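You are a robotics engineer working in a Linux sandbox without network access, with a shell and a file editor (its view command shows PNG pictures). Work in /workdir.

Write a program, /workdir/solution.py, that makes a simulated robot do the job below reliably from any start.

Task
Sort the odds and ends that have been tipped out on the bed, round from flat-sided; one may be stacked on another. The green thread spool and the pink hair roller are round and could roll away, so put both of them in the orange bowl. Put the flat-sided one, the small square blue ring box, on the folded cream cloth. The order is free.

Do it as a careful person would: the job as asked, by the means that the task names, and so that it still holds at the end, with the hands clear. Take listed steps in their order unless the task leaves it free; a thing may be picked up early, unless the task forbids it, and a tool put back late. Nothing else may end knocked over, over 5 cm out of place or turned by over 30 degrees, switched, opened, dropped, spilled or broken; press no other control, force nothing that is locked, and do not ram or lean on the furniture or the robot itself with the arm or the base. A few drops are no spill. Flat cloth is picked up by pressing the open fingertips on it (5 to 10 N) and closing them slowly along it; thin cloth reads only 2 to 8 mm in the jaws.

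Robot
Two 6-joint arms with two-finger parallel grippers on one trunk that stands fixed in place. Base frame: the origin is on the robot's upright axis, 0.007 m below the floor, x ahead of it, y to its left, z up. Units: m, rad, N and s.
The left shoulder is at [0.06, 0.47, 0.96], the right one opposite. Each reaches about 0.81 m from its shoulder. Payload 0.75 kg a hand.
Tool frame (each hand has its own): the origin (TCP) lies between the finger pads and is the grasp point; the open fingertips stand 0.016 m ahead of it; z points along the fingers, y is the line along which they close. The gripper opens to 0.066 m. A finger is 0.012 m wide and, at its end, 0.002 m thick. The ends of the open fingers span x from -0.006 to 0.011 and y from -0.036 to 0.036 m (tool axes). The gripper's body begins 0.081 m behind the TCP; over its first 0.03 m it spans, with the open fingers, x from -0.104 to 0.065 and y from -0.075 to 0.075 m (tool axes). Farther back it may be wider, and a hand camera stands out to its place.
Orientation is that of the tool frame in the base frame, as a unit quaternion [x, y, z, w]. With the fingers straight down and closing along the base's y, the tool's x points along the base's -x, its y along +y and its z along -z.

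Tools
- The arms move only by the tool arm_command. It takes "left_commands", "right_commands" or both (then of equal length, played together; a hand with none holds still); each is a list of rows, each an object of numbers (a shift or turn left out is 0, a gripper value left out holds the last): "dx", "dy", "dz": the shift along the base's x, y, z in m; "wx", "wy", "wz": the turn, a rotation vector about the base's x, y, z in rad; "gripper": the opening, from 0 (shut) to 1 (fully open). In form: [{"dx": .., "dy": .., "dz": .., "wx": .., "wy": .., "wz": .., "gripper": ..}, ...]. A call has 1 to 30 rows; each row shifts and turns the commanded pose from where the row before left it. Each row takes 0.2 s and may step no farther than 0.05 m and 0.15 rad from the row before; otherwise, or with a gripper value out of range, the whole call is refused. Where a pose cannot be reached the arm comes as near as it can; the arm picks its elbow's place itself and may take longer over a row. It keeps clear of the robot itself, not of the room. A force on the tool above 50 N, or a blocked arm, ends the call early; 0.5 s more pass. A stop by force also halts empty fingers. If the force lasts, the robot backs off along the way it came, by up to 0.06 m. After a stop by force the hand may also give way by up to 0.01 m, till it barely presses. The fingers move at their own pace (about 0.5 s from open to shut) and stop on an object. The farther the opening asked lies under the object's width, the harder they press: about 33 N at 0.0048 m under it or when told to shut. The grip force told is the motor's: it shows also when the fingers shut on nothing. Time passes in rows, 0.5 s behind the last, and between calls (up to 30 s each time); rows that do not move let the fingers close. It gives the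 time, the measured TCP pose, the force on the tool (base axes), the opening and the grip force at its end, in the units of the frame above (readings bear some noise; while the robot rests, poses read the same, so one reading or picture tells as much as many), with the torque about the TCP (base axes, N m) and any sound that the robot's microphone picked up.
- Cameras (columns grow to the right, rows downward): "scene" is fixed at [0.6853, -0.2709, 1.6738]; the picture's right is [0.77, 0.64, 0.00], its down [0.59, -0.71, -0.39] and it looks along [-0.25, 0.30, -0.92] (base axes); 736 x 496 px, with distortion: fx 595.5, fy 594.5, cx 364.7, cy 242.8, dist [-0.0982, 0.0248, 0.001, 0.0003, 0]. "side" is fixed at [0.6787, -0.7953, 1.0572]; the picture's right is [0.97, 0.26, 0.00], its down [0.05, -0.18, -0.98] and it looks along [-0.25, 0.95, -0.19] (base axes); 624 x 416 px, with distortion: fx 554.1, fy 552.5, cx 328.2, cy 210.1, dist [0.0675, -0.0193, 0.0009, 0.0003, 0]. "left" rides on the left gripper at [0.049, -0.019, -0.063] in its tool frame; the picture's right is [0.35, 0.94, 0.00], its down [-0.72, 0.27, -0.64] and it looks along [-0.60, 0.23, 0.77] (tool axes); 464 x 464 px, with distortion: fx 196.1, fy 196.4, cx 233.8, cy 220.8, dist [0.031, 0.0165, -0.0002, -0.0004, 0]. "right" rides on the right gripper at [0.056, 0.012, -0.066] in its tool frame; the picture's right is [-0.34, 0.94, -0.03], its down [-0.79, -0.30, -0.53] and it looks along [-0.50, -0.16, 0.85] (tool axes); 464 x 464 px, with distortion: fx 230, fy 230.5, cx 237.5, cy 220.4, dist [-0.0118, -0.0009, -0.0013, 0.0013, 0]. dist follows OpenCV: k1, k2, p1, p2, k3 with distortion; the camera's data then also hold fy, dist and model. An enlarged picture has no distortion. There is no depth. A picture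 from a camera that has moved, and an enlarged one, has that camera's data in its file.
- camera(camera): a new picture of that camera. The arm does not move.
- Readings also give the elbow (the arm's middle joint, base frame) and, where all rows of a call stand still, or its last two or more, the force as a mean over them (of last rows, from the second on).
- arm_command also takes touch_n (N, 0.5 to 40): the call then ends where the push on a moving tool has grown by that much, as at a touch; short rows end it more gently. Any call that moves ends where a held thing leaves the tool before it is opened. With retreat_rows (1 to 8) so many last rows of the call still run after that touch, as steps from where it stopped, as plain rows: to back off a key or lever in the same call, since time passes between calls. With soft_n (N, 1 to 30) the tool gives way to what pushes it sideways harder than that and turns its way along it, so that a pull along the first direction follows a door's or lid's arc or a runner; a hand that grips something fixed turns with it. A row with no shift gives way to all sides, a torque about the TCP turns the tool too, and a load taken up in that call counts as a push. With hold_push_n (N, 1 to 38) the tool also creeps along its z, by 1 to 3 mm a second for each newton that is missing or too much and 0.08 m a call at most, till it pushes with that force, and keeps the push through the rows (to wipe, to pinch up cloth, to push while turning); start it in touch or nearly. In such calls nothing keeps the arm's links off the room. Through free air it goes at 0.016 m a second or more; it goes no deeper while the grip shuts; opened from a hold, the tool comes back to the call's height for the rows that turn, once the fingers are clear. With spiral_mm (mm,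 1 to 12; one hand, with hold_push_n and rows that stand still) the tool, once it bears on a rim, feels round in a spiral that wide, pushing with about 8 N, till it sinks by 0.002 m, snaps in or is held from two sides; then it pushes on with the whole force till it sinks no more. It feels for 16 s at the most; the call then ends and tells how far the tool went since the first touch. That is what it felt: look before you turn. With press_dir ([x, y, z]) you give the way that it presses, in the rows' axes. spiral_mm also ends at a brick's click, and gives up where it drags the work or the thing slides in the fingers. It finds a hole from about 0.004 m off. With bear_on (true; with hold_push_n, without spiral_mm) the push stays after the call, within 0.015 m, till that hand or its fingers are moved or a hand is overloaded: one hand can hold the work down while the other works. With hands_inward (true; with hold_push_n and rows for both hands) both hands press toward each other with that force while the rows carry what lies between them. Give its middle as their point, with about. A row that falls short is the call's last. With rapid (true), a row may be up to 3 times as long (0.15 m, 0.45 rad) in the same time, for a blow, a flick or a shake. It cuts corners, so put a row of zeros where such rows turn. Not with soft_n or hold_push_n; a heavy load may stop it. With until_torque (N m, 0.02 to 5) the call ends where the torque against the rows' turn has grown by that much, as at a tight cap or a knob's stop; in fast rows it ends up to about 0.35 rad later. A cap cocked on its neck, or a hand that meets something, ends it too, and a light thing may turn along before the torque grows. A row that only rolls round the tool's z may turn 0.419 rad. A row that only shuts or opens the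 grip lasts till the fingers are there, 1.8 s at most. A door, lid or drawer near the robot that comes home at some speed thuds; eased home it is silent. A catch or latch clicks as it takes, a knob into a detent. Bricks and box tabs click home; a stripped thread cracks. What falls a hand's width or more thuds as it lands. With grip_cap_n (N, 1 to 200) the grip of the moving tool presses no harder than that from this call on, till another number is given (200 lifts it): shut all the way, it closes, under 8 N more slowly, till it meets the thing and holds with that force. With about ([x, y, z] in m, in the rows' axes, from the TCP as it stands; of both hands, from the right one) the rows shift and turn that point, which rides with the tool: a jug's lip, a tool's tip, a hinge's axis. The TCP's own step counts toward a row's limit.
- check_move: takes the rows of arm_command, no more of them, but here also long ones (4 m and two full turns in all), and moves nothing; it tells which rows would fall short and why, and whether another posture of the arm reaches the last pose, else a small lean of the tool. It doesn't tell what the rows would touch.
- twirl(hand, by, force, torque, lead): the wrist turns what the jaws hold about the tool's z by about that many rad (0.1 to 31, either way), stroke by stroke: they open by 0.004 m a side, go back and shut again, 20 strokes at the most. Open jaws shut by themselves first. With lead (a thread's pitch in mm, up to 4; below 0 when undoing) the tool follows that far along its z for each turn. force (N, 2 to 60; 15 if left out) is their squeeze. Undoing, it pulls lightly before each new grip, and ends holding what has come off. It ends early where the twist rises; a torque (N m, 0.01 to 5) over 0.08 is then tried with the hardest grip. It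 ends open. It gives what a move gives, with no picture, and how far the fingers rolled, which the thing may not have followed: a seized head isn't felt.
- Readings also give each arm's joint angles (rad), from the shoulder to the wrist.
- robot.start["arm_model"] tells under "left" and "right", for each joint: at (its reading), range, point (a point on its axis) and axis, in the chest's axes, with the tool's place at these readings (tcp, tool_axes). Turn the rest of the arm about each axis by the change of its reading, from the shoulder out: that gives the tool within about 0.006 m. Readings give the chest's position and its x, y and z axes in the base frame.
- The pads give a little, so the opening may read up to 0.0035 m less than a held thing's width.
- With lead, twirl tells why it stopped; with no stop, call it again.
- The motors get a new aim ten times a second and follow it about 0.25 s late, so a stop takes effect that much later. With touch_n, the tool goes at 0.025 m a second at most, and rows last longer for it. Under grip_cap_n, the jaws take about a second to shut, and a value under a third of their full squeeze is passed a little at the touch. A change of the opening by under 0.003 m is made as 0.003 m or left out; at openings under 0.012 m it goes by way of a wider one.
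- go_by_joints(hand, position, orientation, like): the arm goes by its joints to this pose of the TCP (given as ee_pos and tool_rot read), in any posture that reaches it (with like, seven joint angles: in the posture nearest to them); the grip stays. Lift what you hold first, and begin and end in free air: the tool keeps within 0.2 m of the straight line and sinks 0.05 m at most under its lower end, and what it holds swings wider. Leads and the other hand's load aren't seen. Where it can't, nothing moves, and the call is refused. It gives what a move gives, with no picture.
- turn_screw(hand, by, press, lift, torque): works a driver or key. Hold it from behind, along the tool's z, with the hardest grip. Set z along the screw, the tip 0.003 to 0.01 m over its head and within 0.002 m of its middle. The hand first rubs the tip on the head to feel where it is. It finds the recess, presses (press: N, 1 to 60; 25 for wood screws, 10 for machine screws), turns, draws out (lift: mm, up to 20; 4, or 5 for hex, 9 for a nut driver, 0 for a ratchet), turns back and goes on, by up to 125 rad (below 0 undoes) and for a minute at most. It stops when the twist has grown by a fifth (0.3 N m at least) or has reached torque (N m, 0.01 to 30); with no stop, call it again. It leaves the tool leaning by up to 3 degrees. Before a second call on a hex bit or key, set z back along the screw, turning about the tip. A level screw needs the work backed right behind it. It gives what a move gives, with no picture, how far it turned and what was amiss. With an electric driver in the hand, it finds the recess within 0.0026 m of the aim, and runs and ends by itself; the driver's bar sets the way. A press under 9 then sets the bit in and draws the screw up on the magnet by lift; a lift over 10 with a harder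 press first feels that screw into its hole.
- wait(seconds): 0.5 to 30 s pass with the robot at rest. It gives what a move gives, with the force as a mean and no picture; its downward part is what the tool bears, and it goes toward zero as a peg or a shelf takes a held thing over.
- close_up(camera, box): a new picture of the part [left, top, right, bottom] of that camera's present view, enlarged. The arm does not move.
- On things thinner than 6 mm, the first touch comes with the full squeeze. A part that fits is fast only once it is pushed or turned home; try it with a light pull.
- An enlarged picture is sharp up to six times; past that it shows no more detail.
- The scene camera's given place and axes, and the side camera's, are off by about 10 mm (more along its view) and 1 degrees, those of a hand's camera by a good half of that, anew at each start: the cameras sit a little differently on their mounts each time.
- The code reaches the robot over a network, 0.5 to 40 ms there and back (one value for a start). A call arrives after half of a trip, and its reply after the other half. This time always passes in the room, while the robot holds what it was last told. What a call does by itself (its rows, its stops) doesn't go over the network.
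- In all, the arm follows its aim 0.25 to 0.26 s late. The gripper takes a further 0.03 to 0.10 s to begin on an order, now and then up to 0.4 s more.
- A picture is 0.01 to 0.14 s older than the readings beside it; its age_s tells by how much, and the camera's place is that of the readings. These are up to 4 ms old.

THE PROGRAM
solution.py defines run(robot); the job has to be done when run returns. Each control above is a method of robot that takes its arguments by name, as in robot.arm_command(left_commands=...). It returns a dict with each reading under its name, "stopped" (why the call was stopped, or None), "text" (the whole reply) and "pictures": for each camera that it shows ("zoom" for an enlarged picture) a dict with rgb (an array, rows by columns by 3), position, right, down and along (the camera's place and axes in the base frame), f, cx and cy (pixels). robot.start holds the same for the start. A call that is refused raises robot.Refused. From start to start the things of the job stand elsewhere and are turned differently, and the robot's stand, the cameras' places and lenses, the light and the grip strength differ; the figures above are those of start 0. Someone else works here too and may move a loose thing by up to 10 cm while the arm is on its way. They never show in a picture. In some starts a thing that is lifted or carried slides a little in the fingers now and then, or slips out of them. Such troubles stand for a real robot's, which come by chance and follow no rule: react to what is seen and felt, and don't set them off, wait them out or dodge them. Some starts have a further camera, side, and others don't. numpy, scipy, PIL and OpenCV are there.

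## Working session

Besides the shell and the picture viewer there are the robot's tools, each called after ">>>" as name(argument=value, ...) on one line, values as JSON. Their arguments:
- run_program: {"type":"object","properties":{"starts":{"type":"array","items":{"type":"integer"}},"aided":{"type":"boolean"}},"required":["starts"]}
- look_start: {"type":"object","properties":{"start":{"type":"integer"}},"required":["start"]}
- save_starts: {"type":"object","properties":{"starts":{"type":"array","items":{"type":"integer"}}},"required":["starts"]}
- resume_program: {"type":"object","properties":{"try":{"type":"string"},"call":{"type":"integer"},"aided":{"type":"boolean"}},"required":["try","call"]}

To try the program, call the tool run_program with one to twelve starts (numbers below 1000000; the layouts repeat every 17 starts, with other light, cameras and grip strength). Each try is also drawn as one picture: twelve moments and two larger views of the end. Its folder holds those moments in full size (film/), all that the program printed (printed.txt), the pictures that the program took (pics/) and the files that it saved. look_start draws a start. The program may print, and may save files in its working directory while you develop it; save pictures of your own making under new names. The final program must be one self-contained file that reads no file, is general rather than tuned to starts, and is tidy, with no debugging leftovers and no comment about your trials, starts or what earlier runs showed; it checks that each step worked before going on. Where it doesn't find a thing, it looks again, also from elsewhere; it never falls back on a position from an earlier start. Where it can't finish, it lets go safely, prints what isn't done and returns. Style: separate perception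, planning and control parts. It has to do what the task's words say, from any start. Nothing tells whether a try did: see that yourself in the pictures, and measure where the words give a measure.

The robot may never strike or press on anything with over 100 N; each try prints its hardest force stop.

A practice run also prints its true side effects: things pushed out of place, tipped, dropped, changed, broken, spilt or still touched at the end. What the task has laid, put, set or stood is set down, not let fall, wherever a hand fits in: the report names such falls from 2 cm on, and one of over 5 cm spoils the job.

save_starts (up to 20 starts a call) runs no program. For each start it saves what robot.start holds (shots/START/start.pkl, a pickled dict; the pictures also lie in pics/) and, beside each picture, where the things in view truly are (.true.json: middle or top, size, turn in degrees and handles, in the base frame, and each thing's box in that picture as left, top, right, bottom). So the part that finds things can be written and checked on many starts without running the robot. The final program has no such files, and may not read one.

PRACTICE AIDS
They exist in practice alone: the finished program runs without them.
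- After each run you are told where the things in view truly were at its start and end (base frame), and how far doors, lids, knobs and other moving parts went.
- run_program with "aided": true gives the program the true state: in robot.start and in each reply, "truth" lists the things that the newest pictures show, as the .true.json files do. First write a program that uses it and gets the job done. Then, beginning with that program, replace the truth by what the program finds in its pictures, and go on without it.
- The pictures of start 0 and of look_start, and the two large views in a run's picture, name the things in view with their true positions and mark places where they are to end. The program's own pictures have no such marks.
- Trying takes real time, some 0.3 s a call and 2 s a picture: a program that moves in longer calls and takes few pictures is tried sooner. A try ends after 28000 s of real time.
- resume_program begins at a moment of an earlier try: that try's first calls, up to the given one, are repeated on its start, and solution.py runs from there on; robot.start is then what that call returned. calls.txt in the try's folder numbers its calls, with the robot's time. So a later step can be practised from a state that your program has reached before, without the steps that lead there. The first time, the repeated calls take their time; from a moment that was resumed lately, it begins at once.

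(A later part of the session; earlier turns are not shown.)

```bash
cd /workdir/runs; cut -c1-210 005_start2/printed.txt | head -230
```

```text
[  1   0.0]   cal right False [(0.9, array([ 51.4,  19.8, -69.5]))]
[  2   0.0]   cal left False [(0.94, array([ 54.1,  -7.6, -59.7]))]
[  3   2.1]   move right [ 310. -470. 1050.] short [ 0.6 -0.5 -1.9] F [10.4, 1.1, 6.2] trim [ 0.5 -0.4 -1.5] open 0.066
[  4   5.8]   move left [ 310.  470. 1050.] short [ -0.1  -0.4 -12.1] F [2.3, -1.1, -7.6] trim [-0.1 -0.3 -9.6] open 0.066
[  5   5.8]    see scene bowl   q0.93 p [ 397.5 -364.5  727.2] z [-9 -8 99] s1.000 err [-25.5   3.5 -14.8] MOVED
[  6   5.8]    see scene  spool q0.92 p [ 395.9 -130.6  771.4] z [ -6   1 100] s1.000 err [-22.1   7.4 -15.6] MOVED
[  6   5.8]    see scene ng box q0.90 p [ 396.1 -130.5  724.5] z [-13 -96 -25] s1.000 err [-21.9  14.8  -5.6] MOVED
[  6   5.8]    see scene cloth  q0.73 p [459.3  53.1 738.6] z [ -1   6 100] s1.000 err [-18.7   6.1  15.6] MOVED
[  8   5.8]    MISS hair roller [0.18, 0.18, 0.32]
[  9   5.8]    see scene cork   q0.96 p [ 486.6 -250.3  694.5] z [ -4   1 100] s1.000 err [-22.4   2.7 -23.5] MOVED
[  9   5.8] SURVEY [-0.  0. -0.  0.  0. -0.] cpu 3.8
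[  9   5.8]   plan right thread spool 0.3 tilt 10 q [46. 56. 63. -2. 71.  5.] cpu 2.0
[  9   5.8]   plan left thread spool inf  cpu 0.2
[ 10  14.7]   move right [ 360.7 -166.1  971.4] short [1.3 1.1 7.6] F [-10.7, -11.5, -5.0] trim [1.5 0.4 4.6] open 0.066
[ 11  14.7]   cal right True [(0.98, array([ 51.3,  19.7, -69.6])), (0.9, array([ 51.4,  19.8, -69.5]))]
[ 11  14.7] INSPECT right bowl
[ 12  17.2]   move right [ 378.4 -370.5  972.7] short [ 0.1 -1.6 -3.4] F [13.2, 5.6, 2.5] trim [ 1.6 -0.8  1.9] open 0.066
[ 13  17.2]    see right bowl   q0.96 p [ 408.9 -363.2  739.9] z [-7 -9 99] s0.993 err [-14.1   4.8  -2.1] 
[ 13  17.2]    see right  spool q0.81 p [ 408.6 -132.   784.1] z [ -5   2 100] s0.993 err [-9.4  6.  -2.9] 
[ 13  17.2]    see right ng box q0.79 p [ 406.1 -145.9  706. ] z [-11 -94 -32] s1.010 err [-12.1  -0.7 -23.6] 
[ 13  17.2]    MISS cork [0.0]
[ 13  17.2]   glance right [-3.9  5.7 -0.6 -4.9  1.8  2.5] cpu 0.2
[ 14  18.5]   move right [ 389.1 -379.3  891.2] short [ 2.5  1.8 -0.7] F [1.9, 1.5, 6.0] trim [3.6 0.6 1.3] open 0.066
[ 15  18.5]    see right bowl   q0.97 p [ 412.9 -369.9  738.9] z [ -7  -6 100] s0.996 err [-10.1  -1.9  -3.1] 
[ 15  18.5]    see right ng box q0.88 p [ 411.7 -145.9  729.5] z [12 94 32] s1.004 err [ -8.2 -15.   -4.9] MOVED
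[ 15  18.5]   glance right [-5.5  4.1 -1.6 -3.9  1.1  2.5] cpu 0.5
[ 15  18.5] PICK right thread spool 
[ 15  18.5]   plan right thread spool 0.4 tilt 10 q [45. 56. 61. -3. 73.  4.] cpu 2.0
[ 16  23.4]   move right [ 418.6 -119.3  931.8] short [-1.  -1.1  9.1] F [-16.1, -15.6, -3.9] trim [ 2.8 -0.2  8.6] open 0.066
[ 17  23.4]    see right  spool q0.90 p [ 409.8 -137.3  782.2] z [ -5   3 100] s0.997 err [-8.2  0.7 -4.8] 
[ 17  23.4]    see right ng box q0.86 p [ 411.4 -136.6  725.5] z [-19  -8  98] s1.000 err [ -6.2   2.  -13.9] MOVED
[ 17  23.4]    see right cloth  q0.80 p [472.3  43.9 720.9] z [ -8   1 100] s1.015 err [-5.7 -3.1 -2.1] 
[ 17  23.4]    see right cork   q0.96 p [ 500.7 -256.5  706.5] z [ -4   1 100] s0.998 err [ -8.3  -3.5 -11.5] 
[ 17  23.4]   glance right [-3.6  3.4 -3.4 -1.7  0.1  1.2] cpu 0.6
[ 17  23.4]   plan right thread spool 0.6 tilt 10 q [45. 56. 60. -3. 74.  4.] cpu 0.9
[ 18  26.7]   move right [ 410.6 -131.5  848.8] short [ 2.5  1.9 -0.1] F [3.0, 3.4, 5.5] trim [4.8 1.3 8.5] open 0.066
[ 19  26.7]    see right  spool q0.91 p [ 411.3 -136.6  784.2] z [ -6   2 100] s0.992 err [-6.7  1.4 -2.8] 
[ 19  26.7]    see right ng box q0.88 p [ 412.9 -135.4  731.3] z [-12  -7  99] s0.993 err [-5.2  3.2 -8.3] 
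[ 19  26.7]    see right cloth  q0.79 p [473.5  43.7 722.4] z [-11   0  99] s1.017 err [-4.5 -3.3 -0.6] 
[ 19  26.7]    see right cork   q0.76 p [ 501.6 -255.4  711.7] z [ -5   1 100] s0.994 err [-7.4 -2.4 -6.3] 
[ 19  26.7]   glance right [-4.3  3.3 -3.6 -1.7 -0.6  1.5] cpu 0.2
[ 19  26.7]   plan right thread spool 0.4 tilt 10 q [45. 56. 60. -3. 74.  4.] cpu 0.9
[ 20  29.7]   move right [ 413.6 -133.5  799.6] short [-1.1  2.6 -0.8] F [-13.6, -11.3, 3.2] trim [3.9 3.3 7.8] open 0.066
[ 21  30.4]   move right [ 413.6 -133.5  799.6] short [-0.2  0.3 -0. ] F [-15.2, -14.3, 1.2] trim [3.7 3.5 7.8] open 0.066
[ 22  30.4]    see right  spool q0.92 p [ 411.8 -136.1  785. ] z [ -6   2 100] s0.990 err [-6.2  1.9 -2. ] 
[ 22  30.4]    see right ng box q0.83 p [ 413.3 -134.8  734.1] z [-11  -6  99] s0.989 err [-4.9  3.6 -5.5] 
[ 22  30.4]    see right cloth  q0.76 p [473.9  43.7 723.7] z [-12  -1  99] s1.018 err [-4.1 -3.3  0.7] 
[ 22  30.4]    see right cork   q0.61 p [ 502.  -254.3  713.7] z [ -5   1 100] s0.991 err [-7.  -1.3 -4.3] 
[ 22  30.4]   glance right [-4.4  3.1 -3.6 -1.4 -0.8  1.6] cpu 0.3
[ 23  32.5]   jaws 0.0 0.0257 22.8
[ 24  33.8]   move right [ 413.8 -133.9  829.6] short [-0.4 -1.8  3.6] F [-1.2, -1.4, -8.6] trim [ 3.4  2.1 10.7] open 0.0257
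[ 24  33.8] PUT right bowl 
[ 25  33.8]    grip True q0.89 [ 0.5  0.3 14.5] [ 19.5  -0.4 -98.1] was [ 0.4  0.  14.6] [ 19.8   0.  -98. ]
[ 25  33.8]    see right ng box q0.83 p [ 413.2 -134.8  733.9] z [-12  -6  99] s0.989 err [-4.9  3.7 -5.7] 
[ 25  33.8]    see right cork   q0.64 p [ 501.8 -254.4  713. ] z [ -5   1 100] s0.993 err [-7.2 -1.4 -5. ] 
[ 25  33.8]   glance right [-4.8  3.1 -3.6 -1.4 -0.6  1.7] cpu 0.3
[ 26  35.2]   move right [ 413.8 -132.1  863.6] short [-0.7 -1.1  1.2] F [-0.8, -1.4, -7.8] trim [ 2.8  1.2 11.6] open 0.0257
[ 27  38.2]   move right [ 394.5 -378.4  863.6] short [-0.1  0.2 -8.8] F [14.7, 3.6, -3.0] trim [2.7 1.4 4.6] open 0.0257
[ 28  38.2]    grip True q0.86 [ 0.2  0.3 17.2] [ 19.1  -0.1 -98.2] was [ 0.5  0.3 14.5] [ 19.5  -0.4 -98.1]
[ 28  38.2]    see right bowl   q0.96 p [ 415.8 -366.   742.3] z [-8 -8 99] s0.990 err [-7.2  2.   0.3] 
[ 28  38.2]   glance right [-5.   2.2 -2.1 -1.5 -0.1  1.6] cpu 0.1
[ 29  40.9]   move right [ 395.7 -377.9  763.7] short [ 3.8  0.7 -1.5] F [3.2, 0.4, 5.8] trim [5.7 1.9 3.4] open 0.0257
[ 30  41.7]   move right [ 395.7 -377.9  763.7] short [-0.9 -0.7  0.2] F [-9.6, -3.5, 4.3] trim [5.  1.3 3.6] open 0.0257
[ 31  41.7]    grip True q0.59 [ 0.2  0.1 17.2] [ 19.2   0.6 -98.1] was [ 0.2  0.3 17.2] [ 19.1  -0.1 -98.2]
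[ 31  41.7]    see right bowl   q0.88 p [ 416.1 -366.8  741.9] z [-9 -7 99] s0.991 err [-6.9  1.2 -0.1] 
[ 31  41.7]   glance right [-5.   3.1 -1.8 -1.9 -0.2  1.7] cpu 0.3
[ 31  41.7] TOUCH tilt 9 axis [-3.  -3.2 99.9]
[ 32  43.3]   move right [ 395.8 -378.6  751.3] short [2.1 0.9 0.3] F [0.7, 0.7, 5.4] trim [6.7 2.1 3.8] open 0.0257
[ 33  44.4]   move right [ 395.8 -378.6  743.3] short [-0.7  0.7  0.2] F [-10.7, -2.2, 5.1] trim [6.7 2.1 3.8] open 0.0257
[ 34  45.4]   move right [ 395.8 -378.6  738.3] short [-1.7  0.4 -4.6] F [-14.3, -4.2, 17.8] trim [6.7 2.1 3.8] open 0.0257
[ 35  46.9]   jaws 0.045 0.0448 0.1
[ 36  48.8]   move right [ 399.3 -379.4  787.5] short [-2.9 -0.5 -0.8] F [-2.8, -1.2, -7.8] trim [4.3 1.7 3.1] open 0.0448
[ 37  48.8]    see right bowl   q0.96 p [ 416.3 -366.7  741.8] z [-9 -7 99] s0.991 err [-7.7  1.3 -0.2] 
[ 37  48.8]    see right  spool q0.98 p [ 384.3 -388.3  723. ] z [-10  -1  99] s0.990 err [-5.7  1.7 -1. ] 
[ 37  48.8]   glance right [-4.9  3.1 -1.6 -1.9 -0.   1.8] cpu 0.1
[ 38  50.2]   move right [ 402.4 -378.9  900.5] short [-1.8 -0.7  0.2] F [-1.4, 1.4, -8.8] trim [2.9 1.1 3.3] open 0.0448
[ 39  52.1]   move right [ 310. -470. 1050.] short [-2.  -2.4 -4.2] F [-0.2, 0.9, -8.7] trim [ 1.3 -0.8 -0.1] open 0.0448
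[ 40  53.1]   jaws 0.066 0.0658 0.1
[ 41  53.1]    see scene bowl   q0.94 p [ 416.5 -366.5  742. ] z [-9 -7 99] s0.989 err [-7.5  1.5  0. ] 
[ 42  53.1]    see scene  spool q0.60 p [ 384.  -388.2  723.3] z [-10  -3  99] s0.986 err [-6.   1.8 -0.7] 
[ 43  53.1]    see scene ng box q0.75 p [ 414.2 -136.3  734.1] z [ -9  -2 100] s0.987 err [-4.1  1.8 -5.5] 
[ 43  53.1]    see scene cloth  q0.72 p [475.5  44.6 718.1] z [-12   1  99] s1.023 err [-2.5 -2.4 -4.9] 
[ 44  53.1]    see scene roller q0.78 p [ 463.9 -198.9  733.1] z [  8 -20  98] s1.000 err [ -4.1  -0.9 -13.9] MOVED
[ 45  53.1]    see scene cork   q0.96 p [ 503.1 -254.2  714.3] z [ -5   1 100] s0.989 err [-5.9 -1.2 -3.7] 
[ 45  53.1] SURVEY [  2.1 -10.2   0.3   0.1  -0.8   0.4] cpu 2.0
[ 45  53.1]   plan right hair roller 2.2 tilt 13 q [30. 50. 84. 13. 37. 20.] cpu 5.9
[ 45  53.1]   plan left hair roller inf  cpu 0.0
[ 45  53.1] INSPECT right bowl
[ 45  53.1] PICK right hair roller 
[ 45  53.1]   plan right hair roller 2.2 tilt 13 q [30. 50. 84. 13. 37. 20.] cpu 6.2
[ 46  69.9]   move right [ 460.  -231.   887.9] short [4.3 1.4 9. ] F [-11.4, -7.0, 1.3] trim [4.7 0.3 7.1] open 0.0658
[ 47  69.9]    see right ng box q0.90 p [ 415.1 -135.8  736.2] z [ -8  -1 100] s0.986 err [-3.2  2.3 -3.4] 
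[ 47  69.9]    see right cloth  q0.78 p [476.1  44.9 719.6] z [-13   1  99] s1.022 err [-1.9 -2.1 -3.4] 
[ 47  69.9]    see right roller q0.82 p [ 464.5 -196.4  741.9] z [  8 -21  98] s0.990 err [-3.5  1.6 -5.1] 
[ 47  69.9]    see right cork   q1.00 p [ 503.5 -253.2  715.9] z [ -5   1 100] s0.987 err [-5.5 -0.2 -2.1] 
[ 47  69.9]   glance right [-5.7  2.4 -4.5 -2.  -1.3  2.2] cpu 0.2
[ 47  69.9]   plan right hair roller 2.0 tilt 12 q [29. 52. 79. 15. 45. 18.] cpu 3.7
[ 48  75.8]   move right [ 468.8 -210.6  807.8] short [1.1 0.4 1.7] F [-13.2, -7.4, 2.5] trim [5.6 0.7 8.5] open 0.0658
[ 49  75.8]    see right ng box q0.76 p [ 415.4 -136.1  735.5] z [ -8   0 100] s0.988 err [-3.   1.9 -4.1] 
[ 49  75.8]    see right roller q0.86 p [ 464.7 -196.5  743.1] z [  7 -21  98] s0.990 err [-3.3  1.5 -3.9] 
[ 49  75.8]    see right cork   q1.00 p [ 503.9 -252.7  716.7] z [ -6   1 100] s0.984 err [-5.1  0.3 -1.3] 
[ 49  75.8]   glance right [-6.1  2.3 -5.4 -1.8 -1.7  2.4] cpu 0.2
[ 49  75.8]   plan right hair roller 1.6 tilt 12 q [29. 52. 79. 15. 45. 18.] cpu 3.8
[ 50  81.5]   move right [ 468.6 -200.1  760.4] short [-0.3  2.6 -1.1] F [-12.3, -7.3, 4.7] trim [5.3 2.7 7.6] open 0.0658
[ 51  82.2]   move right [ 468.6 -200.1  760.4] short [ 0.7  0.8 -0.1] F [-11.4, -6.9, 5.1] trim [5.9 3.4 7.5] open 0.0658
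[ 52  82.2]    see right ng box q0.73 p [ 415.2 -136.4  736. ] z [ -7   0 100] s0.987 err [-3.2  1.6 -3.6] 
[ 52  82.2]    see right roller q0.85 p [ 464.3 -196.6  743.6] z [  7 -20  98] s0.989 err [-3.7  1.4 -3.4] 
[ 52  82.2]    see right cork   q0.85 p [ 503.7 -252.6  716.7] z [ -6   1 100] s0.984 err [-5.3  0.4 -1.3] 
[ 52  82.2]   glance right [-5.9  2.5 -5.5 -1.8 -1.7  2.5] cpu 0.3
[ 53  84.2]   jaws 0.0 0.0262 22.4
[ 54  85.5]   move right [ 470.3 -199.2  790.3] short [ 0.5 -1.5  2.7] F [-1.7, -0.5, -7.6] trim [6.3 2.2 9.6] open 0.0262
[ 54  85.5] PUT right bowl 
[ 55  85.5]    grip True q0.86 [ 7.1 -0.5 16.2] [ -5.6   3.  -99.8] was [ 3.7  0.  17.3] [ -6.6   0.  -99.8]
[ 55  85.5]    see right ng box q0.78 p [ 415.1 -136.4  736. ] z [ -6   0 100] s0.987 err [-3.4  1.6 -3.6] 
[ 55  85.5]   glance right [-6.   2.5 -5.4 -1.7 -1.8  2.5] cpu 0.2
[ 56  87.4]   move right [ 469.7 -197.7  869.3] short [-2.1 -1.5  0.5] F [-1.7, -1.4, -9.1] trim [ 4.6  1.  10. ] open 0.0262
[ 57  89.9]   move right [ 429.8 -352.   869.3] short [-0.2  0.4 -5.8] F [14.2, 4.2, -2.5] trim [4.5 1.3 5.4] open 0.0253
[ 58  89.9]    grip True q0.80 [ 7.1  0.2 14.1] [ -8.    0.4 -99.7] was [ 7.1 -0.5 16.2] [ -5.6   3.  -99.8]
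[ 58  89.9]    see right bowl   q0.89 p [ 418.4 -366.2  741.5] z [-9 -8 99] s0.991 err [-5.6  1.8 -0.5] 
[ 58  89.9]    see right  spool q0.89 p [ 385.7 -388.3  722.8] z [-10  -3  99] s0.986 err [-4.3  1.7 -1.2] 
[ 58  89.9]    see right ng box q0.83 p [ 415.5 -137.2  736. ] z [ -6   1 100] s0.990 err [-3.   0.8 -3.6] 
[ 58  89.9]    see right cloth  q0.81 p [476.5  44.2 719.8] z [-13   0  99] s1.023 err [-1.5 -2.8 -3.2] 
[ 58  89.9]   glance right [-5.7  4.1 -4.1 -2.4 -1.   3. ] cpu 0.2
[ 59  92.9]   move right [ 431.2 -352.6  768.2] short [2.6 0.8 0.4] F [2.5, -0.4, 5.0] trim [6.5 2.  5.7] open 0.0253
[ 60  92.9]    grip True q0.67 [ 6.3 -0.3 14.6] [ -6.6   1.4 -99.8] was [ 7.1  0.2 14.1] [ -8.    0.4 -99.7]
[ 60  92.9]    MISS bowl [0.0, 0.0, 0.0]
[ 60  92.9]    see right  spool q0.69 p [ 386.1 -389.8  722. ] z [-11  -1  99] s0.988 err [-3.9  0.2 -2. ] 
[ 60  92.9]   glance right [-5.5  4.5 -3.5 -2.2 -0.8  2.8] cpu 0.5
[ 60  92.9] TOUCH tilt 13 axis [ -7.  -15.6  98.5]
[ 61  94.9]   move right [ 430.3 -353.1  756. ] short [ 0.6  0.1 -0.4] F [3.3, -0.3, 5.7] trim [7.  2.1 5.4] open 0.0253
[ 62  96.0]   move right [ 430.3 -353.1  748. ] short [-1.  -1.6 -1.1] F [-9.8, -2.1, 5.7] trim [7.  2.1 5.4] open 0.0253
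[ 63  96.9]   move right [ 430.3 -353.1  743. ] short [-3.2 -1.5 -4.9] F [-12.3, -1.7, 16.7] trim [7.  2.1 5.4] open 0.0253
[ 64  98.7]   jaws 0.05 0.0503 0.0
[ 65 100.6]   move right [ 435.5 -357.1  793. ] short [-4.  -0.8 -1.1] F [-2.2, 1.1, -9.9] trim [3.9 1.4 4.5] open 0.0503
[ 66 100.6]    see right  spool q0.68 p [ 386.7 -389.9  721.9] z [-13   0  99] s0.988 err [-4.3  0.1 -2.1] 
[ 66 100.6]    see right roller q0.79 p [ 428.2 -351.6  731. ] z [-8 -8 99] s0.990 err [-4.8  1.4 -2. ] 
[ 66 100.6]   glance right [-5.5  4.3 -3.7 -1.9  0.   2.7] cpu 0.3
[ 67 102.2]   move right [ 439.5 -356.5  899.9] short [-0.9 -0.2 -0.7] F [-0.2, -0.4, -8.4] trim [3.1 1.3 3.9] open 0.0503
[ 68 104.3]   move right [ 310. -470. 1050.] short [-4.2 -1.1 -5.8] F [0.4, 0.8, -7.8] trim [-0.2  0.4 -0.7] open 0.0503
[ 69 105.2]   jaws 0.066 0.066 0.1
[ 70 105.2]    see scene bowl   q0.94 p [ 418.8 -367.1  741.2] z [-10  -7  99] s0.991 err [-5.2  0.9 -0.8] 
[ 71 105.2]    see scene  spool q0.61 p [ 386.5 -390.   722.3] z [-12  -1  99] s0.985 err [-4.5 -0.  -1.7] 
[ 72 105.2]    see scene ng box q0.77 p [ 416.  -137.5  735.8] z [ -7   1 100] s0.989 err [-2.5  0.4 -3.7] 
[ 72 105.2]    see scene cloth  q0.72 p [477.6  44.4 719. ] z [-12   1  99] s1.024 err [-0.4 -2.6 -4. ] 
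[ 73 105.2]    see scene roller q0.62 p [ 428.5 -352.1  731.4] z [-9 -6 99] s0.988 err [-4.5  0.9 -1.6] 
[ 74 105.2]    see scene cork   q0.96 p [ 504.9 -253.1  716.6] z [ -6   1 100] s0.984 err [-4.1 -0.1 -1.4] 
[ 74 105.2] SURVEY [  2.5 -10.8   1.8   0.1  -0.9   0.5] cpu 1.3
[ 74 105.2]   plan right ring box 1.9 tilt 15 q [ 40.  51.  86.  15.  30. -55.] cpu 0.3
[ 74 105.2]   plan right ring box 5.8 tilt 4 q [ 45.  55.  75.  -4.  48. -36.] cpu 0.4
[ 74 105.2]   plan left ring box 9.6 tilt 46 q [ -54.   80.   38.  -46.   28. -101.] cpu 0.1
[ 74 105.2] INSPECT right cloth
[ 75 111.0]   move right [432.1 -11.1 918. ] short [ 1.8  2.  14.6] F [-14.6, -18.4, -2.4] trim [1.2 2.  8.9] open 0.066
[ 76 111.0]    see right cloth  q0.68 p [475.2  45.  719.2] z [-12   1  99] s1.026 err [-2.8 -2.  -3.8] 
[ 76 111.0]   glance right [-0.7  2.8 -3.2 -2.  -0.8  2.1] cpu 0.2
[ 77 112.2]   move right [444.7   7.2 850.2] short [0.2 1.6 6.5] F [-13.7, -17.7, 0.8] trim [ 1.4  3.3 14. ] open 0.066
[ 78 112.9]   move right [444.7   7.2 831.5] short [1.9 0.7 1.2] F [2.8, 3.3, 4.8] trim [ 2.9  3.9 15. ] open 0.066
[ 79 112.9]    see right cloth  q0.73 p [475.3  44.8 719.7] z [-12   1  99] s1.026 err [-2.7 -2.2 -3.3] 
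[ 79 112.9]   glance right [-0.9  3.  -3.7 -2.  -0.8  2. ] cpu 0.2
[ 79 112.9] PICK right ring box 
[ 79 112.9]   plan right ring box 1.6 tilt 15 q [ 40.  50.  87.  15.  30. -55.] cpu 0.3
[ 80 114.1]   move right [442.6   6.7 850.4] short [-0.4 -2.   5.1] F [-0.4, -0.6, -8.7] trim [ 2.6  2.3 19.1] open 0.066
[ 81 116.3]   move right [ 402.7 -157.9  879.3] short [ -0.5   0.4 -11.4] F [12.7, 10.5, -2.1] trim [ 2.2  2.6 10. ] open 0.066
[ 82 116.3]    see right ng box q0.89 p [ 415.8 -137.5  736.4] z [ -6   1 100] s0.989 err [-2.8  0.4 -3.2] 
[ 82 116.3]    see right cloth  q0.72 p [476.   44.4 720.2] z [-12   0  99] s1.027 err [-2.  -2.6 -2.8] 
[ 82 116.3]   glance right [-3.6  3.9 -3.9 -2.1 -1.2  2.7] cpu 0.3
[ 82 116.3]   plan right ring box 1.7 tilt 15 q [ 40.  51.  86.  16.  31. -56.] cpu 0.2
[ 83 119.1]   move right [ 412.5 -136.   792.8] short [ 3.7  0.8 -1.3] F [-10.9, -9.2, 3.7] trim [5.1 3.2 9. ] open 0.066
[ 84 119.1]    see right ng box q0.78 p [ 416.3 -141.9  737.4] z [ -7   4 100] s0.987 err [-1.2 32.9 -2.2] 
[ 84 119.1]    see right cloth  q0.77 p [476.6  39.4 718.4] z [-13   2  99] s1.021 err [-1.4 -7.6 -4.6] 
[ 84 119.1]   glance right [-4.9 13.9 -4.1 -4.  -1.5  1.9] cpu 0.2
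[ 84 119.1]   plan right ring box 1.7 tilt 16 q [ 40.  50.  87.  15.  30. -57.] cpu 0.2
[ 85 121.4]   move right [ 415.8 -140.8  744.1] short [ 1.2  1.8 -0.8] F [1.8, 2.0, 5.5] trim [6.1 4.7 8.3] open 0.066
[ 86 122.4]   move right [ 415.8 -140.8  744.1] short [-1.5 -0.2 -0.7] F [-9.5, -6.9, 4.8] trim [4.9 4.5 7.7] open 0.066
[ 87 122.4]    see right ng box q0.79 p [ 415.8 -167.2  737.6] z [ -1  -3 100] s0.986 err [-3.2  9.   0. ] MOVED
[ 87 122.4]    see right cloth  q0.80 p [477.1  40.2 717.7] z [-14   2  99] s1.019 err [-0.9 -6.8 -5.3] 
[ 87 122.4]   glance right [-5.4 13.4 -3.6 -3.8 -1.7  2.2] cpu 0.7
[ 88 125.0]   move right [ 412.9 -140.7  795.1] short [ 0.8 -2.   2. ] F [9.8, 7.3, -7.9] trim [5.5 2.9 9.3] open 0.066
[ 88 125.0]   plan right ring box 1.8 tilt 15 q [ 36.  49.  89.  21.  34. -68.] cpu 0.4
[ 89 126.3]   move right [ 412.1 -138.7  852.1] short [-1.1 -1.5 -1. ] F [-2.5, -1.6, -7.0] trim [4.6 1.7 8.6] open 0.066
[ 90 127.2]   move right [ 412.7 -189.3  881.4] short [-1.6 -0.1 -0.6] F [9.8, 6.6, -4.4] trim [3.4 1.7 8.1] open 0.066
[ 91 127.2]    see right ng box q0.81 p [ 415.6 -168.   737.4] z [  1  -5 100] s0.987 err [-3.5  8.4 -0.2] 
[ 91 127.2]    see right cloth  q0.74 p [477.2  40.7 719.3] z [-13   1  99] s1.018 err [-0.8 -6.3 -3.7] 
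[ 91 127.2]    see right cork   q0.97 p [ 504.1 -252.8  721. ] z [ -6   2 100] s0.975 err [-4.9  0.2  3. ] 
[ 91 127.2]   glance right [-5.8 12.6 -1.9 -3.8 -1.5  1.8] cpu 0.3
[ 91 127.2]   plan right ring box 2.1 tilt 15 q [ 35.  49.  88.  22.  35. -70.] cpu 0.3
[ 92 129.9]   move right [ 415.6 -169.5  793.9] short [1.5 0.3 0.1] F [-10.2, -7.4, 4.5] trim [4.6 1.9 8.2] open 0.066
[ 93 129.9]    see right ng box q0.76 p [ 415.1 -170.6  737.8] z [  0  -5 100] s0.986 err [-3.9  5.8  0.2] 
[ 93 129.9]    see right cloth  q0.78 p [477.7  41.8 719.8] z [-14   0  99] s1.016 err [-0.3 -5.2 -3.2] 
[ 93 129.9]   glance right [-6.4 10.5 -2.9 -3.2 -1.6  2.2] cpu 0.1
[ 93 129.9]   plan right ring box 2.0 tilt 15 q [ 35.  49.  89.  21.  35. -70.] cpu 0.2
[ 94 132.2]   move right [ 415.1 -169.4  744.4] short [ 1.1  0.7 -0.7] F [-10.1, -6.9, 5.5] trim [5.5 2.5 7.6] open 0.066
[ 95 132.2]    see right ng box q0.80 p [ 415.  -170.8  738.1] z [  0  -4 100] s0.986 err [-4.   5.5  0.5] 
[ 95 132.2]    see right cloth  q0.80 p [477.9  42.1 719.6] z [-14   0  99] s1.015 err [-0.1 -4.9 -3.4] 
[ 95 132.2]   glance right [-6.4 10.2 -3.  -2.9 -1.7  2.4] cpu 0.1
[ 96 133.5]   jaws 0.0 0.049 22.6
[ 97 134.8]   move right [ 415.3 -169.   775. ] short [2.1 0.6 3.4] F [6.8, 3.7, -9.0] trim [ 7.2  2.9 10.3] open 0.049
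[ 97 134.8] PUT right cloth 
[ 98 134.8]    grip True q0.80 [3.4 0.5 5.8] [-23.6   0.3 -97.2] was [ 2.3 -0.   6.4] [-22.2   0.  -97.5]
[ 98 134.8]    see right cloth  q0.77 p [477.8  42.6 719.8] z [-14   1  99] s1.013 err [-0.2 -4.4 -3.2] 
[ 98 134.8]   glance right [-6.2  9.6 -3.5 -3.2 -1.6  2.4] cpu 0.1
[ 99 136.3]   move right [ 413.4 -170.2  849. ] short [-2.5 -1.8 -0.9] F [-1.5, -1.6, -9.2] trim [5.2 1.5 9.6] open 0.049
[100 139.4]   move right [463.4  35.9 849. ] short [-1.7  2.2  6.5] F [-17.8, -20.5, -0.1] trim [ 3.8  3.2 14.8] open 0.049
[101 139.4]    grip True q0.82 [4.3 0.4 8.1] [-21.1  -1.4 -97.7] was [3.4 0.5 5.8] [-23.6   0.3 -97.2]
[101 139.4]    see right cloth  q0.62 p [477.9  46.2 718.9] z [-15   2  99] s1.016 err [-0.1 -0.8 -4.1] 
[101 139.4]   glance right [-4.4 -1.8 -4.  -3.9 -0.7  3.6] cpu 0.3
[102 141.4]   move right [462.5  40.5 773.3] short [0.7 1.7 1.2] F [-15.8, -20.6, 4.7] trim [ 4.4  4.6 15.7] open 0.049
[103 141.4]    grip True q0.73 [3.5 0.4 9. ] [-19.3  -1.1 -98.1] was [4.3 0.4 8.1] [-21.1  -1.4 -97.7]
[103 141.4]    see right cloth  q0.67 p [478.3  44.6 718.7] z [-15   4  99] s1.015 err [ 0.3 -2.4 -4.3] 
[103 141.4]   glance right [-5.3  1.8 -3.7 -4.6 -1.1  4.6] cpu 0.4
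[103 141.4] TOUCH tilt 19 axis [-17.2  -2.6  98.5]
[104 143.0]   move right [462.1  38.8 762.2] short [0.6 2.  0.8] F [4.2, 5.5, 2.8] trim [ 4.9  6.2 16.4] open 0.049
[105 143.9]   move right [462.1  38.8 754.2] short [-2.2 -0.5 -3.1] F [-17.1, -22.6, 4.7] trim [ 4.9  6.2 16.4] open 0.049
[106 145.0]   move right [462.1  38.8 749.2] short [-1.7  0.1 -3.6] F [4.1, 5.4, 6.2] trim [ 4.9  6.2 16.4] open 0.0491
[107 146.1]   move right [462.1  38.8 744.2] short [-3.2 -2.2 -8.9] F [-11.9, -14.3, 13.0] trim [ 4.9  6.2 16.4] open 0.049
[108 147.7]   jaws 0.066 0.066 0.1
[109 149.6]   move right [458.8  43.6 795.2] short [ 2.8  0.7 11.6] F [-1.2, -2.8, -8.7] trim [ 7.1  6.8 25.7] open 0.066
[110 149.6]    see right ng box q0.65 p [465.6  39.1 744.1] z [-12   3  99] s0.988 err [-3.5 -3.2 -3.5] 
[110 149.6]    see right cloth  q0.61 p [478.3  44.4 719.4] z [-14   3  99] s1.014 err [ 2.3 -4.6 -2.6] 
[110 149.6]   glance right [-5.7  2.4 -5.  -4.5 -1.7  4.2] cpu 0.5
[111 151.4]   move right [455.6  43.6 902.2] short [ -4.1  -8.5 -10.6] F [-10.8, -13.9, -1.2] trim [ 3.8 -0.  17.2] open 0.066
[112 155.5]   move right [ 310. -470. 1050.] short [ -4.8  -0.9 -18.8] F [0.4, 1.5, -7.9] trim [ 0.  -0.7  7.6] open 0.066
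[113 155.5]    see scene bowl   q0.94 p [ 421.2 -368.3  743.3] z [-10  -7  99] s0.989 err [-2.8 -0.3  1.3] 
[114 155.5]    see scene  spool q0.61 p [ 388.5 -391.3  724.4] z [-11  -1  99] s0.982 err [-2.5 -1.3  0.4] 
[115 155.5]    see scene ng box q0.81 p [467.1  39.8 742.1] z [-12   2  99] s0.987 err [-2.  -2.3 -5.4] 
[115 155.5]    see scene cloth  q0.73 p [478.2  44.3 719.4] z [-13   4  99] s1.013 err [ 2.2 -4.7 -2.6] 
[116 155.5]    see scene roller q0.62 p [ 430.6 -353.7  733.7] z [-9 -5 99] s0.985 err [-2.4 -0.7  0.7] 
[117 155.5]    see scene cork   q0.96 p [ 505.2 -251.4  721.5] z [ -6   1 100] s0.976 err [-3.8  1.6  3.5] 
[117 155.5] SURVEY [  0.7 -11.7   1.6   0.1  -1.    0.8] cpu 1.5
Done: the spool and the roller are in the bowl, the ring box is on the cloth.
```

View /workdir/runs/005_start2/film.png

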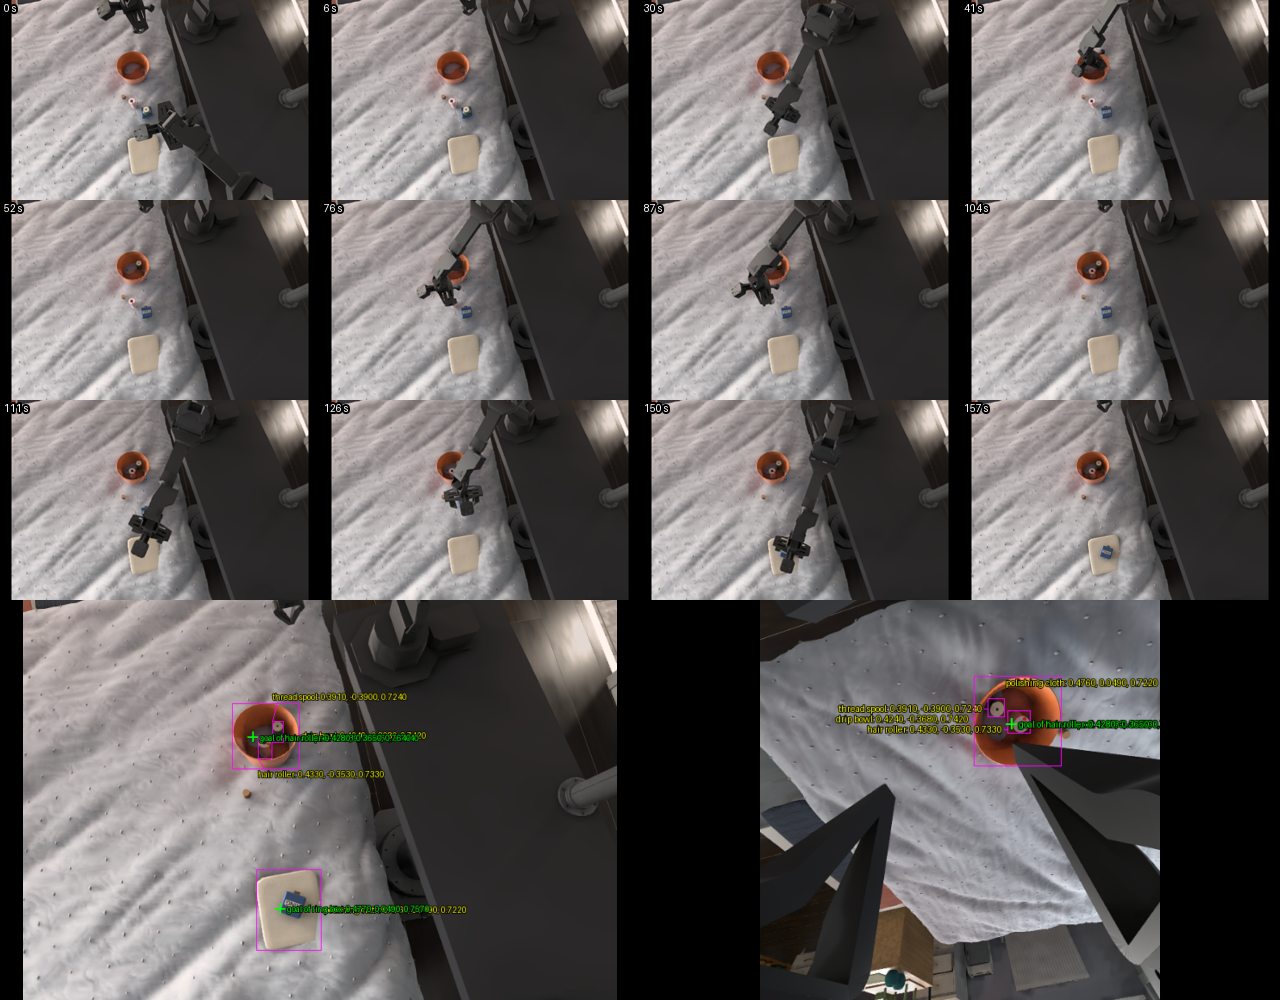

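```bash
cd /workdir/runs; cat > ../dev/brief.sh <<'E'
grep -E "PICK|PUT|SEARCH|UNLOAD|INSPECT|Looking|SURVEY|TOUCH|jaws 0.0 |Done|Not done|Error|!!|Trace" $1/printed.txt | sed -e 's/SURVEY.*/SURVEY/' | cut -c1-${2:-110}
E
sh ../dev/brief.sh 005_start0 | tr '\n' '|' | sed 's/  */ /g' | fold -w 4000
```

```text
[ 9 6.6] SURVEY|[ 11 14.0] INSPECT right bowl|[ 15 18.4] PICK right thread spool |[ 24 32.4] jaws 0.0 0.0255 23.0|[ 25 33.7] PUT right bowl |[ 32 41.7] TOUCH tilt 21 axis [37.3 -7.3 92.5]|[ 49 56.2] SURVEY|[ 49 56.2] SEARCH thread spool|[ 68 87.5] PICK left thread spool |Looking again: the thread spool is not where it was|[ 80 98.7] SURVEY|[ 80 98.7] SEARCH thread spool|[ 96 131.1] PICK left thread spool |Looking again: the thread spool is not where it was|[107 141.4] SURVEY|[107 141.4] SEARCH thread spool|[123 171.5] PICK left thread spool |Looking again: the thread spool is not where it was|[136 183.9] SURVEY|[136 183.9] SEARCH thread spool|[152 214.3] PICK left thread spool |Looking again: the thread spool is not where it was|[164 226.5] SURVEY|[164 226.5] SEARCH thread spool|[180 255.9] PICK left thread spool |Looking again: the thread spool is not where it was|[192 268.3] SURVEY|[192 268.3] SEARCH thread spool|[208 298.0] PICK left thread spool |Looking again: the thread spool is not where it was|[220 310.0] SURVEY|[220 310.0] SEARCH thread spool|[236 340.0] PICK left thread spool |Looking again: the thread spool is not where it was|[248 353.0] SURVEY|[248 353.0] INSPECT right bowl|[252 360.9] PICK right hair roller |[259 373.4] jaws 0.0 0.027 22.3|[260 374.8] PUT right bowl |[267 383.7] TOUCH tilt 25 axis [-8.6 -8.7 99.2]|[284 398.6] SURVEY|[284 398.6] INSPECT left cloth|[289 407.0] PICK left ring box |[299 419.8] jaws 0.0 0.0501 22.4|[300 421.2] PUT left cloth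 |Looking again: the place for the ring box does not stay put|[324 450.0] UNLOAD left|[324 450.0] PUT left |[330 457.9] TOUCH tilt 25 axis [ 0.2 0.7 100. ]|[344 470.3] SURVEY|[344 470.3] INSPECT left cloth|[344 470.3] PICK left ring box |[352 483.8] jaws 0.0 0.0489 23.0|[353 485.2] PUT left cloth |[360 493.0] TOUCH tilt 14 axis [-12.2 -6.7 99. ]|[377 507.9] SURVEY|Not done: the thread spool is not seen in its place (bowl).|
```

```bash
cd /workdir/runs; sh ../dev/brief.sh 005_start29 | tr '\n' '|' | sed 's/  */ /g' | cut -c1-3500; echo; echo; sh ../dev/brief.sh 005_start44 | tr '\n' '|' | sed 's/  */ /g' | cut -c1-4000
```

```text
[ 8 5.8] SURVEY|[ 10 15.0] INSPECT right bowl|[ 14 18.8] PICK right thread spool |[ 25 38.5] jaws 0.0 0.0256 22.3|[ 26 39.8] PUT right bowl |Looking again: the right hand has no way to set the thread spool down|[ 34 49.8] UNLOAD right|[ 34 49.8] PUT right |[ 40 56.1] TOUCH tilt 5 axis [ 1.4 -0.5 100. ]|[ 56 70.1] SURVEY|[ 56 70.1] INSPECT right bowl|[ 60 76.9] PICK right thread spool |[ 67 89.6] jaws 0.0 0.0256 22.8|[ 68 91.0] PUT right bowl |[ 74 99.2] TOUCH tilt 13 axis [ -1.3 -12.8 99.2]|[ 88 110.8] SURVEY|[ 88 110.8] INSPECT right bowl|[ 88 110.8] PICK right hair roller |Looking again: stopped in row 1 (right hand): the force on the tool passed its limit at 50 N (the readings are|[106 149.1] SURVEY|[106 149.1] INSPECT right bowl|[106 149.1] PICK right hair roller |[117 182.3] jaws 0.0 0.0251 23.0|[118 183.6] PUT right bowl |Looking again: the right hand has no way to set the hair roller down|[129 198.3] UNLOAD right|[129 198.3] PUT right |[135 205.2] TOUCH tilt 15 axis [ 86.3 37.7 -33.6]|[151 219.5] SURVEY|[151 219.5] INSPECT right bowl|[151 219.5] PICK right hair roller |Looking again: stopped in row 2 (right hand): the force on the tool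 passed its limit at 50 N (the readings are|[171 264.8] SURVEY|[171 264.8] INSPECT right bowl|[171 264.8] PICK right hair roller |Looking again: stopped in row 2 (right hand): the force on the tool passed its limit at 50 N (the readings are|[186 296.2] SURVEY|[186 296.2] INSPECT right bowl|[186 296.2] PICK right hair roller |Looking again: stopped in row 2 (right hand): the force on the tool passed its limit at 50 N (the readings are|[200 328.2] SURVEY|[200 328.2] INSPECT right bowl|[200 328.2] PICK right hair roller |Looking again: stopped in row 2 (right hand): the force on the tool passed its limit at 50 N (the readings are|[213 360.0] SURVEY|[213 360.0] INSPECT right bowl|[213 360.0] PICK right hair roller |Looking again: stopped in row 1 (right hand): the force on the tool passed its limit at 50 N (the readings are|[227 392.0] SURVEY|[227 392.0] INSPECT right bowl|[227 392.0] PICK right hair roller |Looking again: stopped in row 1 (right hand): the force on the tool passed its limit at 50 N (the readings are|[241 426.6] SURVEY|[241 426.6] INSPECT right cloth|[246 435.7] PICK right ring box |[259 463.3] jaws 0.0 0.049 23.2|[260 464.6] PUT right cloth |Looking again: the right hand has no way to set the ring box down|[264 470.2] UNLOAD right|[264 470.2] PUT right |[273 488.1] TOUCH tilt 40 axis [100. -1.9 -1.9]|[286 505.6] SURVEY|[288 511.3] INSPECT left cloth|[292 514.5] PICK left ring box |[299 526.1] jaws 0.0 0.0403 22.8|[300 527.4] PUT left cloth |Looking again: the left hand has no way to set the ring box down|[307 535.0] UNLOAD left|[307 535.0] PUT left |[313 542.6] TOUCH tilt 16 axis [ 51.6 -85.7 -0.2]|[330 559.3] SURVEY|[330 559.3] INSPECT left cloth|[330 559.3] PICK left ring box |[338 577.2] jaws 0.0 0.0502 22.9|[339 578.5] PUT left cloth |Looking again: the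 left hand has no way to set the ring box down|[348 591.3] UNLOAD left|[348 591.3] PUT left |[356 603.4] TOUCH tilt 45 axis [ 4.2 -0.7 99.9]|[368 615.2] SURVEY|[368 615.2] INSPECT left cloth|[368 615.2] PICK left ring box |[375 627.3] jaws 0.0 0.049 23.1|[376 628.6] PUT left cloth |[382 635.8] TOUCH tilt 7 axis [-5.7 -1.8 99.8]|[397 652.0] SURVEY|Not done: the hair roller is not seen in its place (bowl).|


[ 10 6.2] SURVEY|[ 12 15.8] INSPECT right bowl|[ 16 20.1] PICK right thread spool |[ 25 38.6] jaws 0.0 0.0257 24.5|[ 26 40.1] PUT right bowl |[ 33 48.5] TOUCH tilt 24 axis [ 3.6 -8.5 99.6]|[ 50 61.8] SURVEY|[ 50 61.8] SEARCH hair roller|Looking again: no hand can take the hair roller to the bowl|[ 61 74.7] SURVEY|[ 61 74.7] SEARCH hair roller|[ 64 92.0] INSPECT right bowl|[ 64 92.0] PICK right hair roller |[ 75 136.6] jaws 0.0 0.0268 24.9|[ 76 138.0] PUT right bowl |[ 93 170.1] TOUCH tilt 45 axis [ -7.5 -32.1 94.4]|[108 187.8] SURVEY|[110 193.7] INSPECT left cloth|[115 198.3] PICK left ring box |[124 208.4] jaws 0.0 0.049 23.5|[125 209.7] PUT left cloth |Looking again: the left hand has no way to set the ring box down|[126 209.7] UNLOAD left|[126 209.7] PUT left |[133 216.4] TOUCH tilt 5 axis [ 0.6 0.2 100. ]|[147 229.9] SURVEY|[147 229.9] INSPECT left cloth|[151 236.6] PICK left ring box |[166 252.6] jaws 0.0 0.049 23.6|[167 253.9] PUT left cloth |Looking again: the left hand has no way to set the ring box down|[186 279.2] UNLOAD left|[186 279.2] PUT left |[190 285.7] !! left hand out of reach, approached as far as the arm can: row 6 (row 6: the arm would meet t|[191 286.8] !! left hand out of reach, approached as far as the arm can: row 3 (row 3: the arm would meet t|[192 288.0] !! left hand out of reach, approached as far as the arm can: row 3 (row 3: the arm would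 meet t|[193 289.3] !! left hand out of reach, approached as far as the arm can: row 4 (row 4: the arm would meet t|[194 289.3] TOUCH tilt 10 axis [ 2.4 3.7 99.9]|[195 292.4] !! left hand out of reach, approached as far as the arm can: row 11 (row 11: the arm would meet|[197 299.4] !! heard: thud|[200 303.1] !! left hand out of reach, approached as far as the arm can: row 3 (row 3: the arm is stretched|[207 307.4] SURVEY|[207 307.4] SEARCH ring box|Looking again: the ring box is not to be seen|[239 345.0] SURVEY|[239 345.0] SEARCH thread spool|[263 374.3] SURVEY|[263 374.3] SEARCH hair roller|[274 385.9] SURVEY|[274 385.9] SEARCH thread spool|[298 416.4] SURVEY|[298 416.4] SEARCH hair roller|[310 428.9] SURVEY|[310 428.9] SEARCH thread spool|[334 459.6] SURVEY|[334 459.6] SEARCH hair roller|[346 472.3] SURVEY|[346 472.3] SEARCH thread spool|[361 487.9] SURVEY|[361 487.9] SEARCH hair roller|[373 499.0] SURVEY|[373 499.0] SEARCH thread spool|[397 528.2] SURVEY|[397 528.2] SEARCH hair roller|[409 540.5] SURVEY|[409 540.5] SEARCH thread spool|[424 557.3] SURVEY|[424 557.3] SEARCH hair roller|[436 569.2] SURVEY|[436 569.2] SEARCH thread spool|[451 585.4] SURVEY|[451 585.4] SEARCH ring box|Looking again: the ring box is not to be seen|[483 624.8] SURVEY|Not done: the hair roller is not seen in its place (bowl).|Not done: the ring box is not seen in its place (cloth).|
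```

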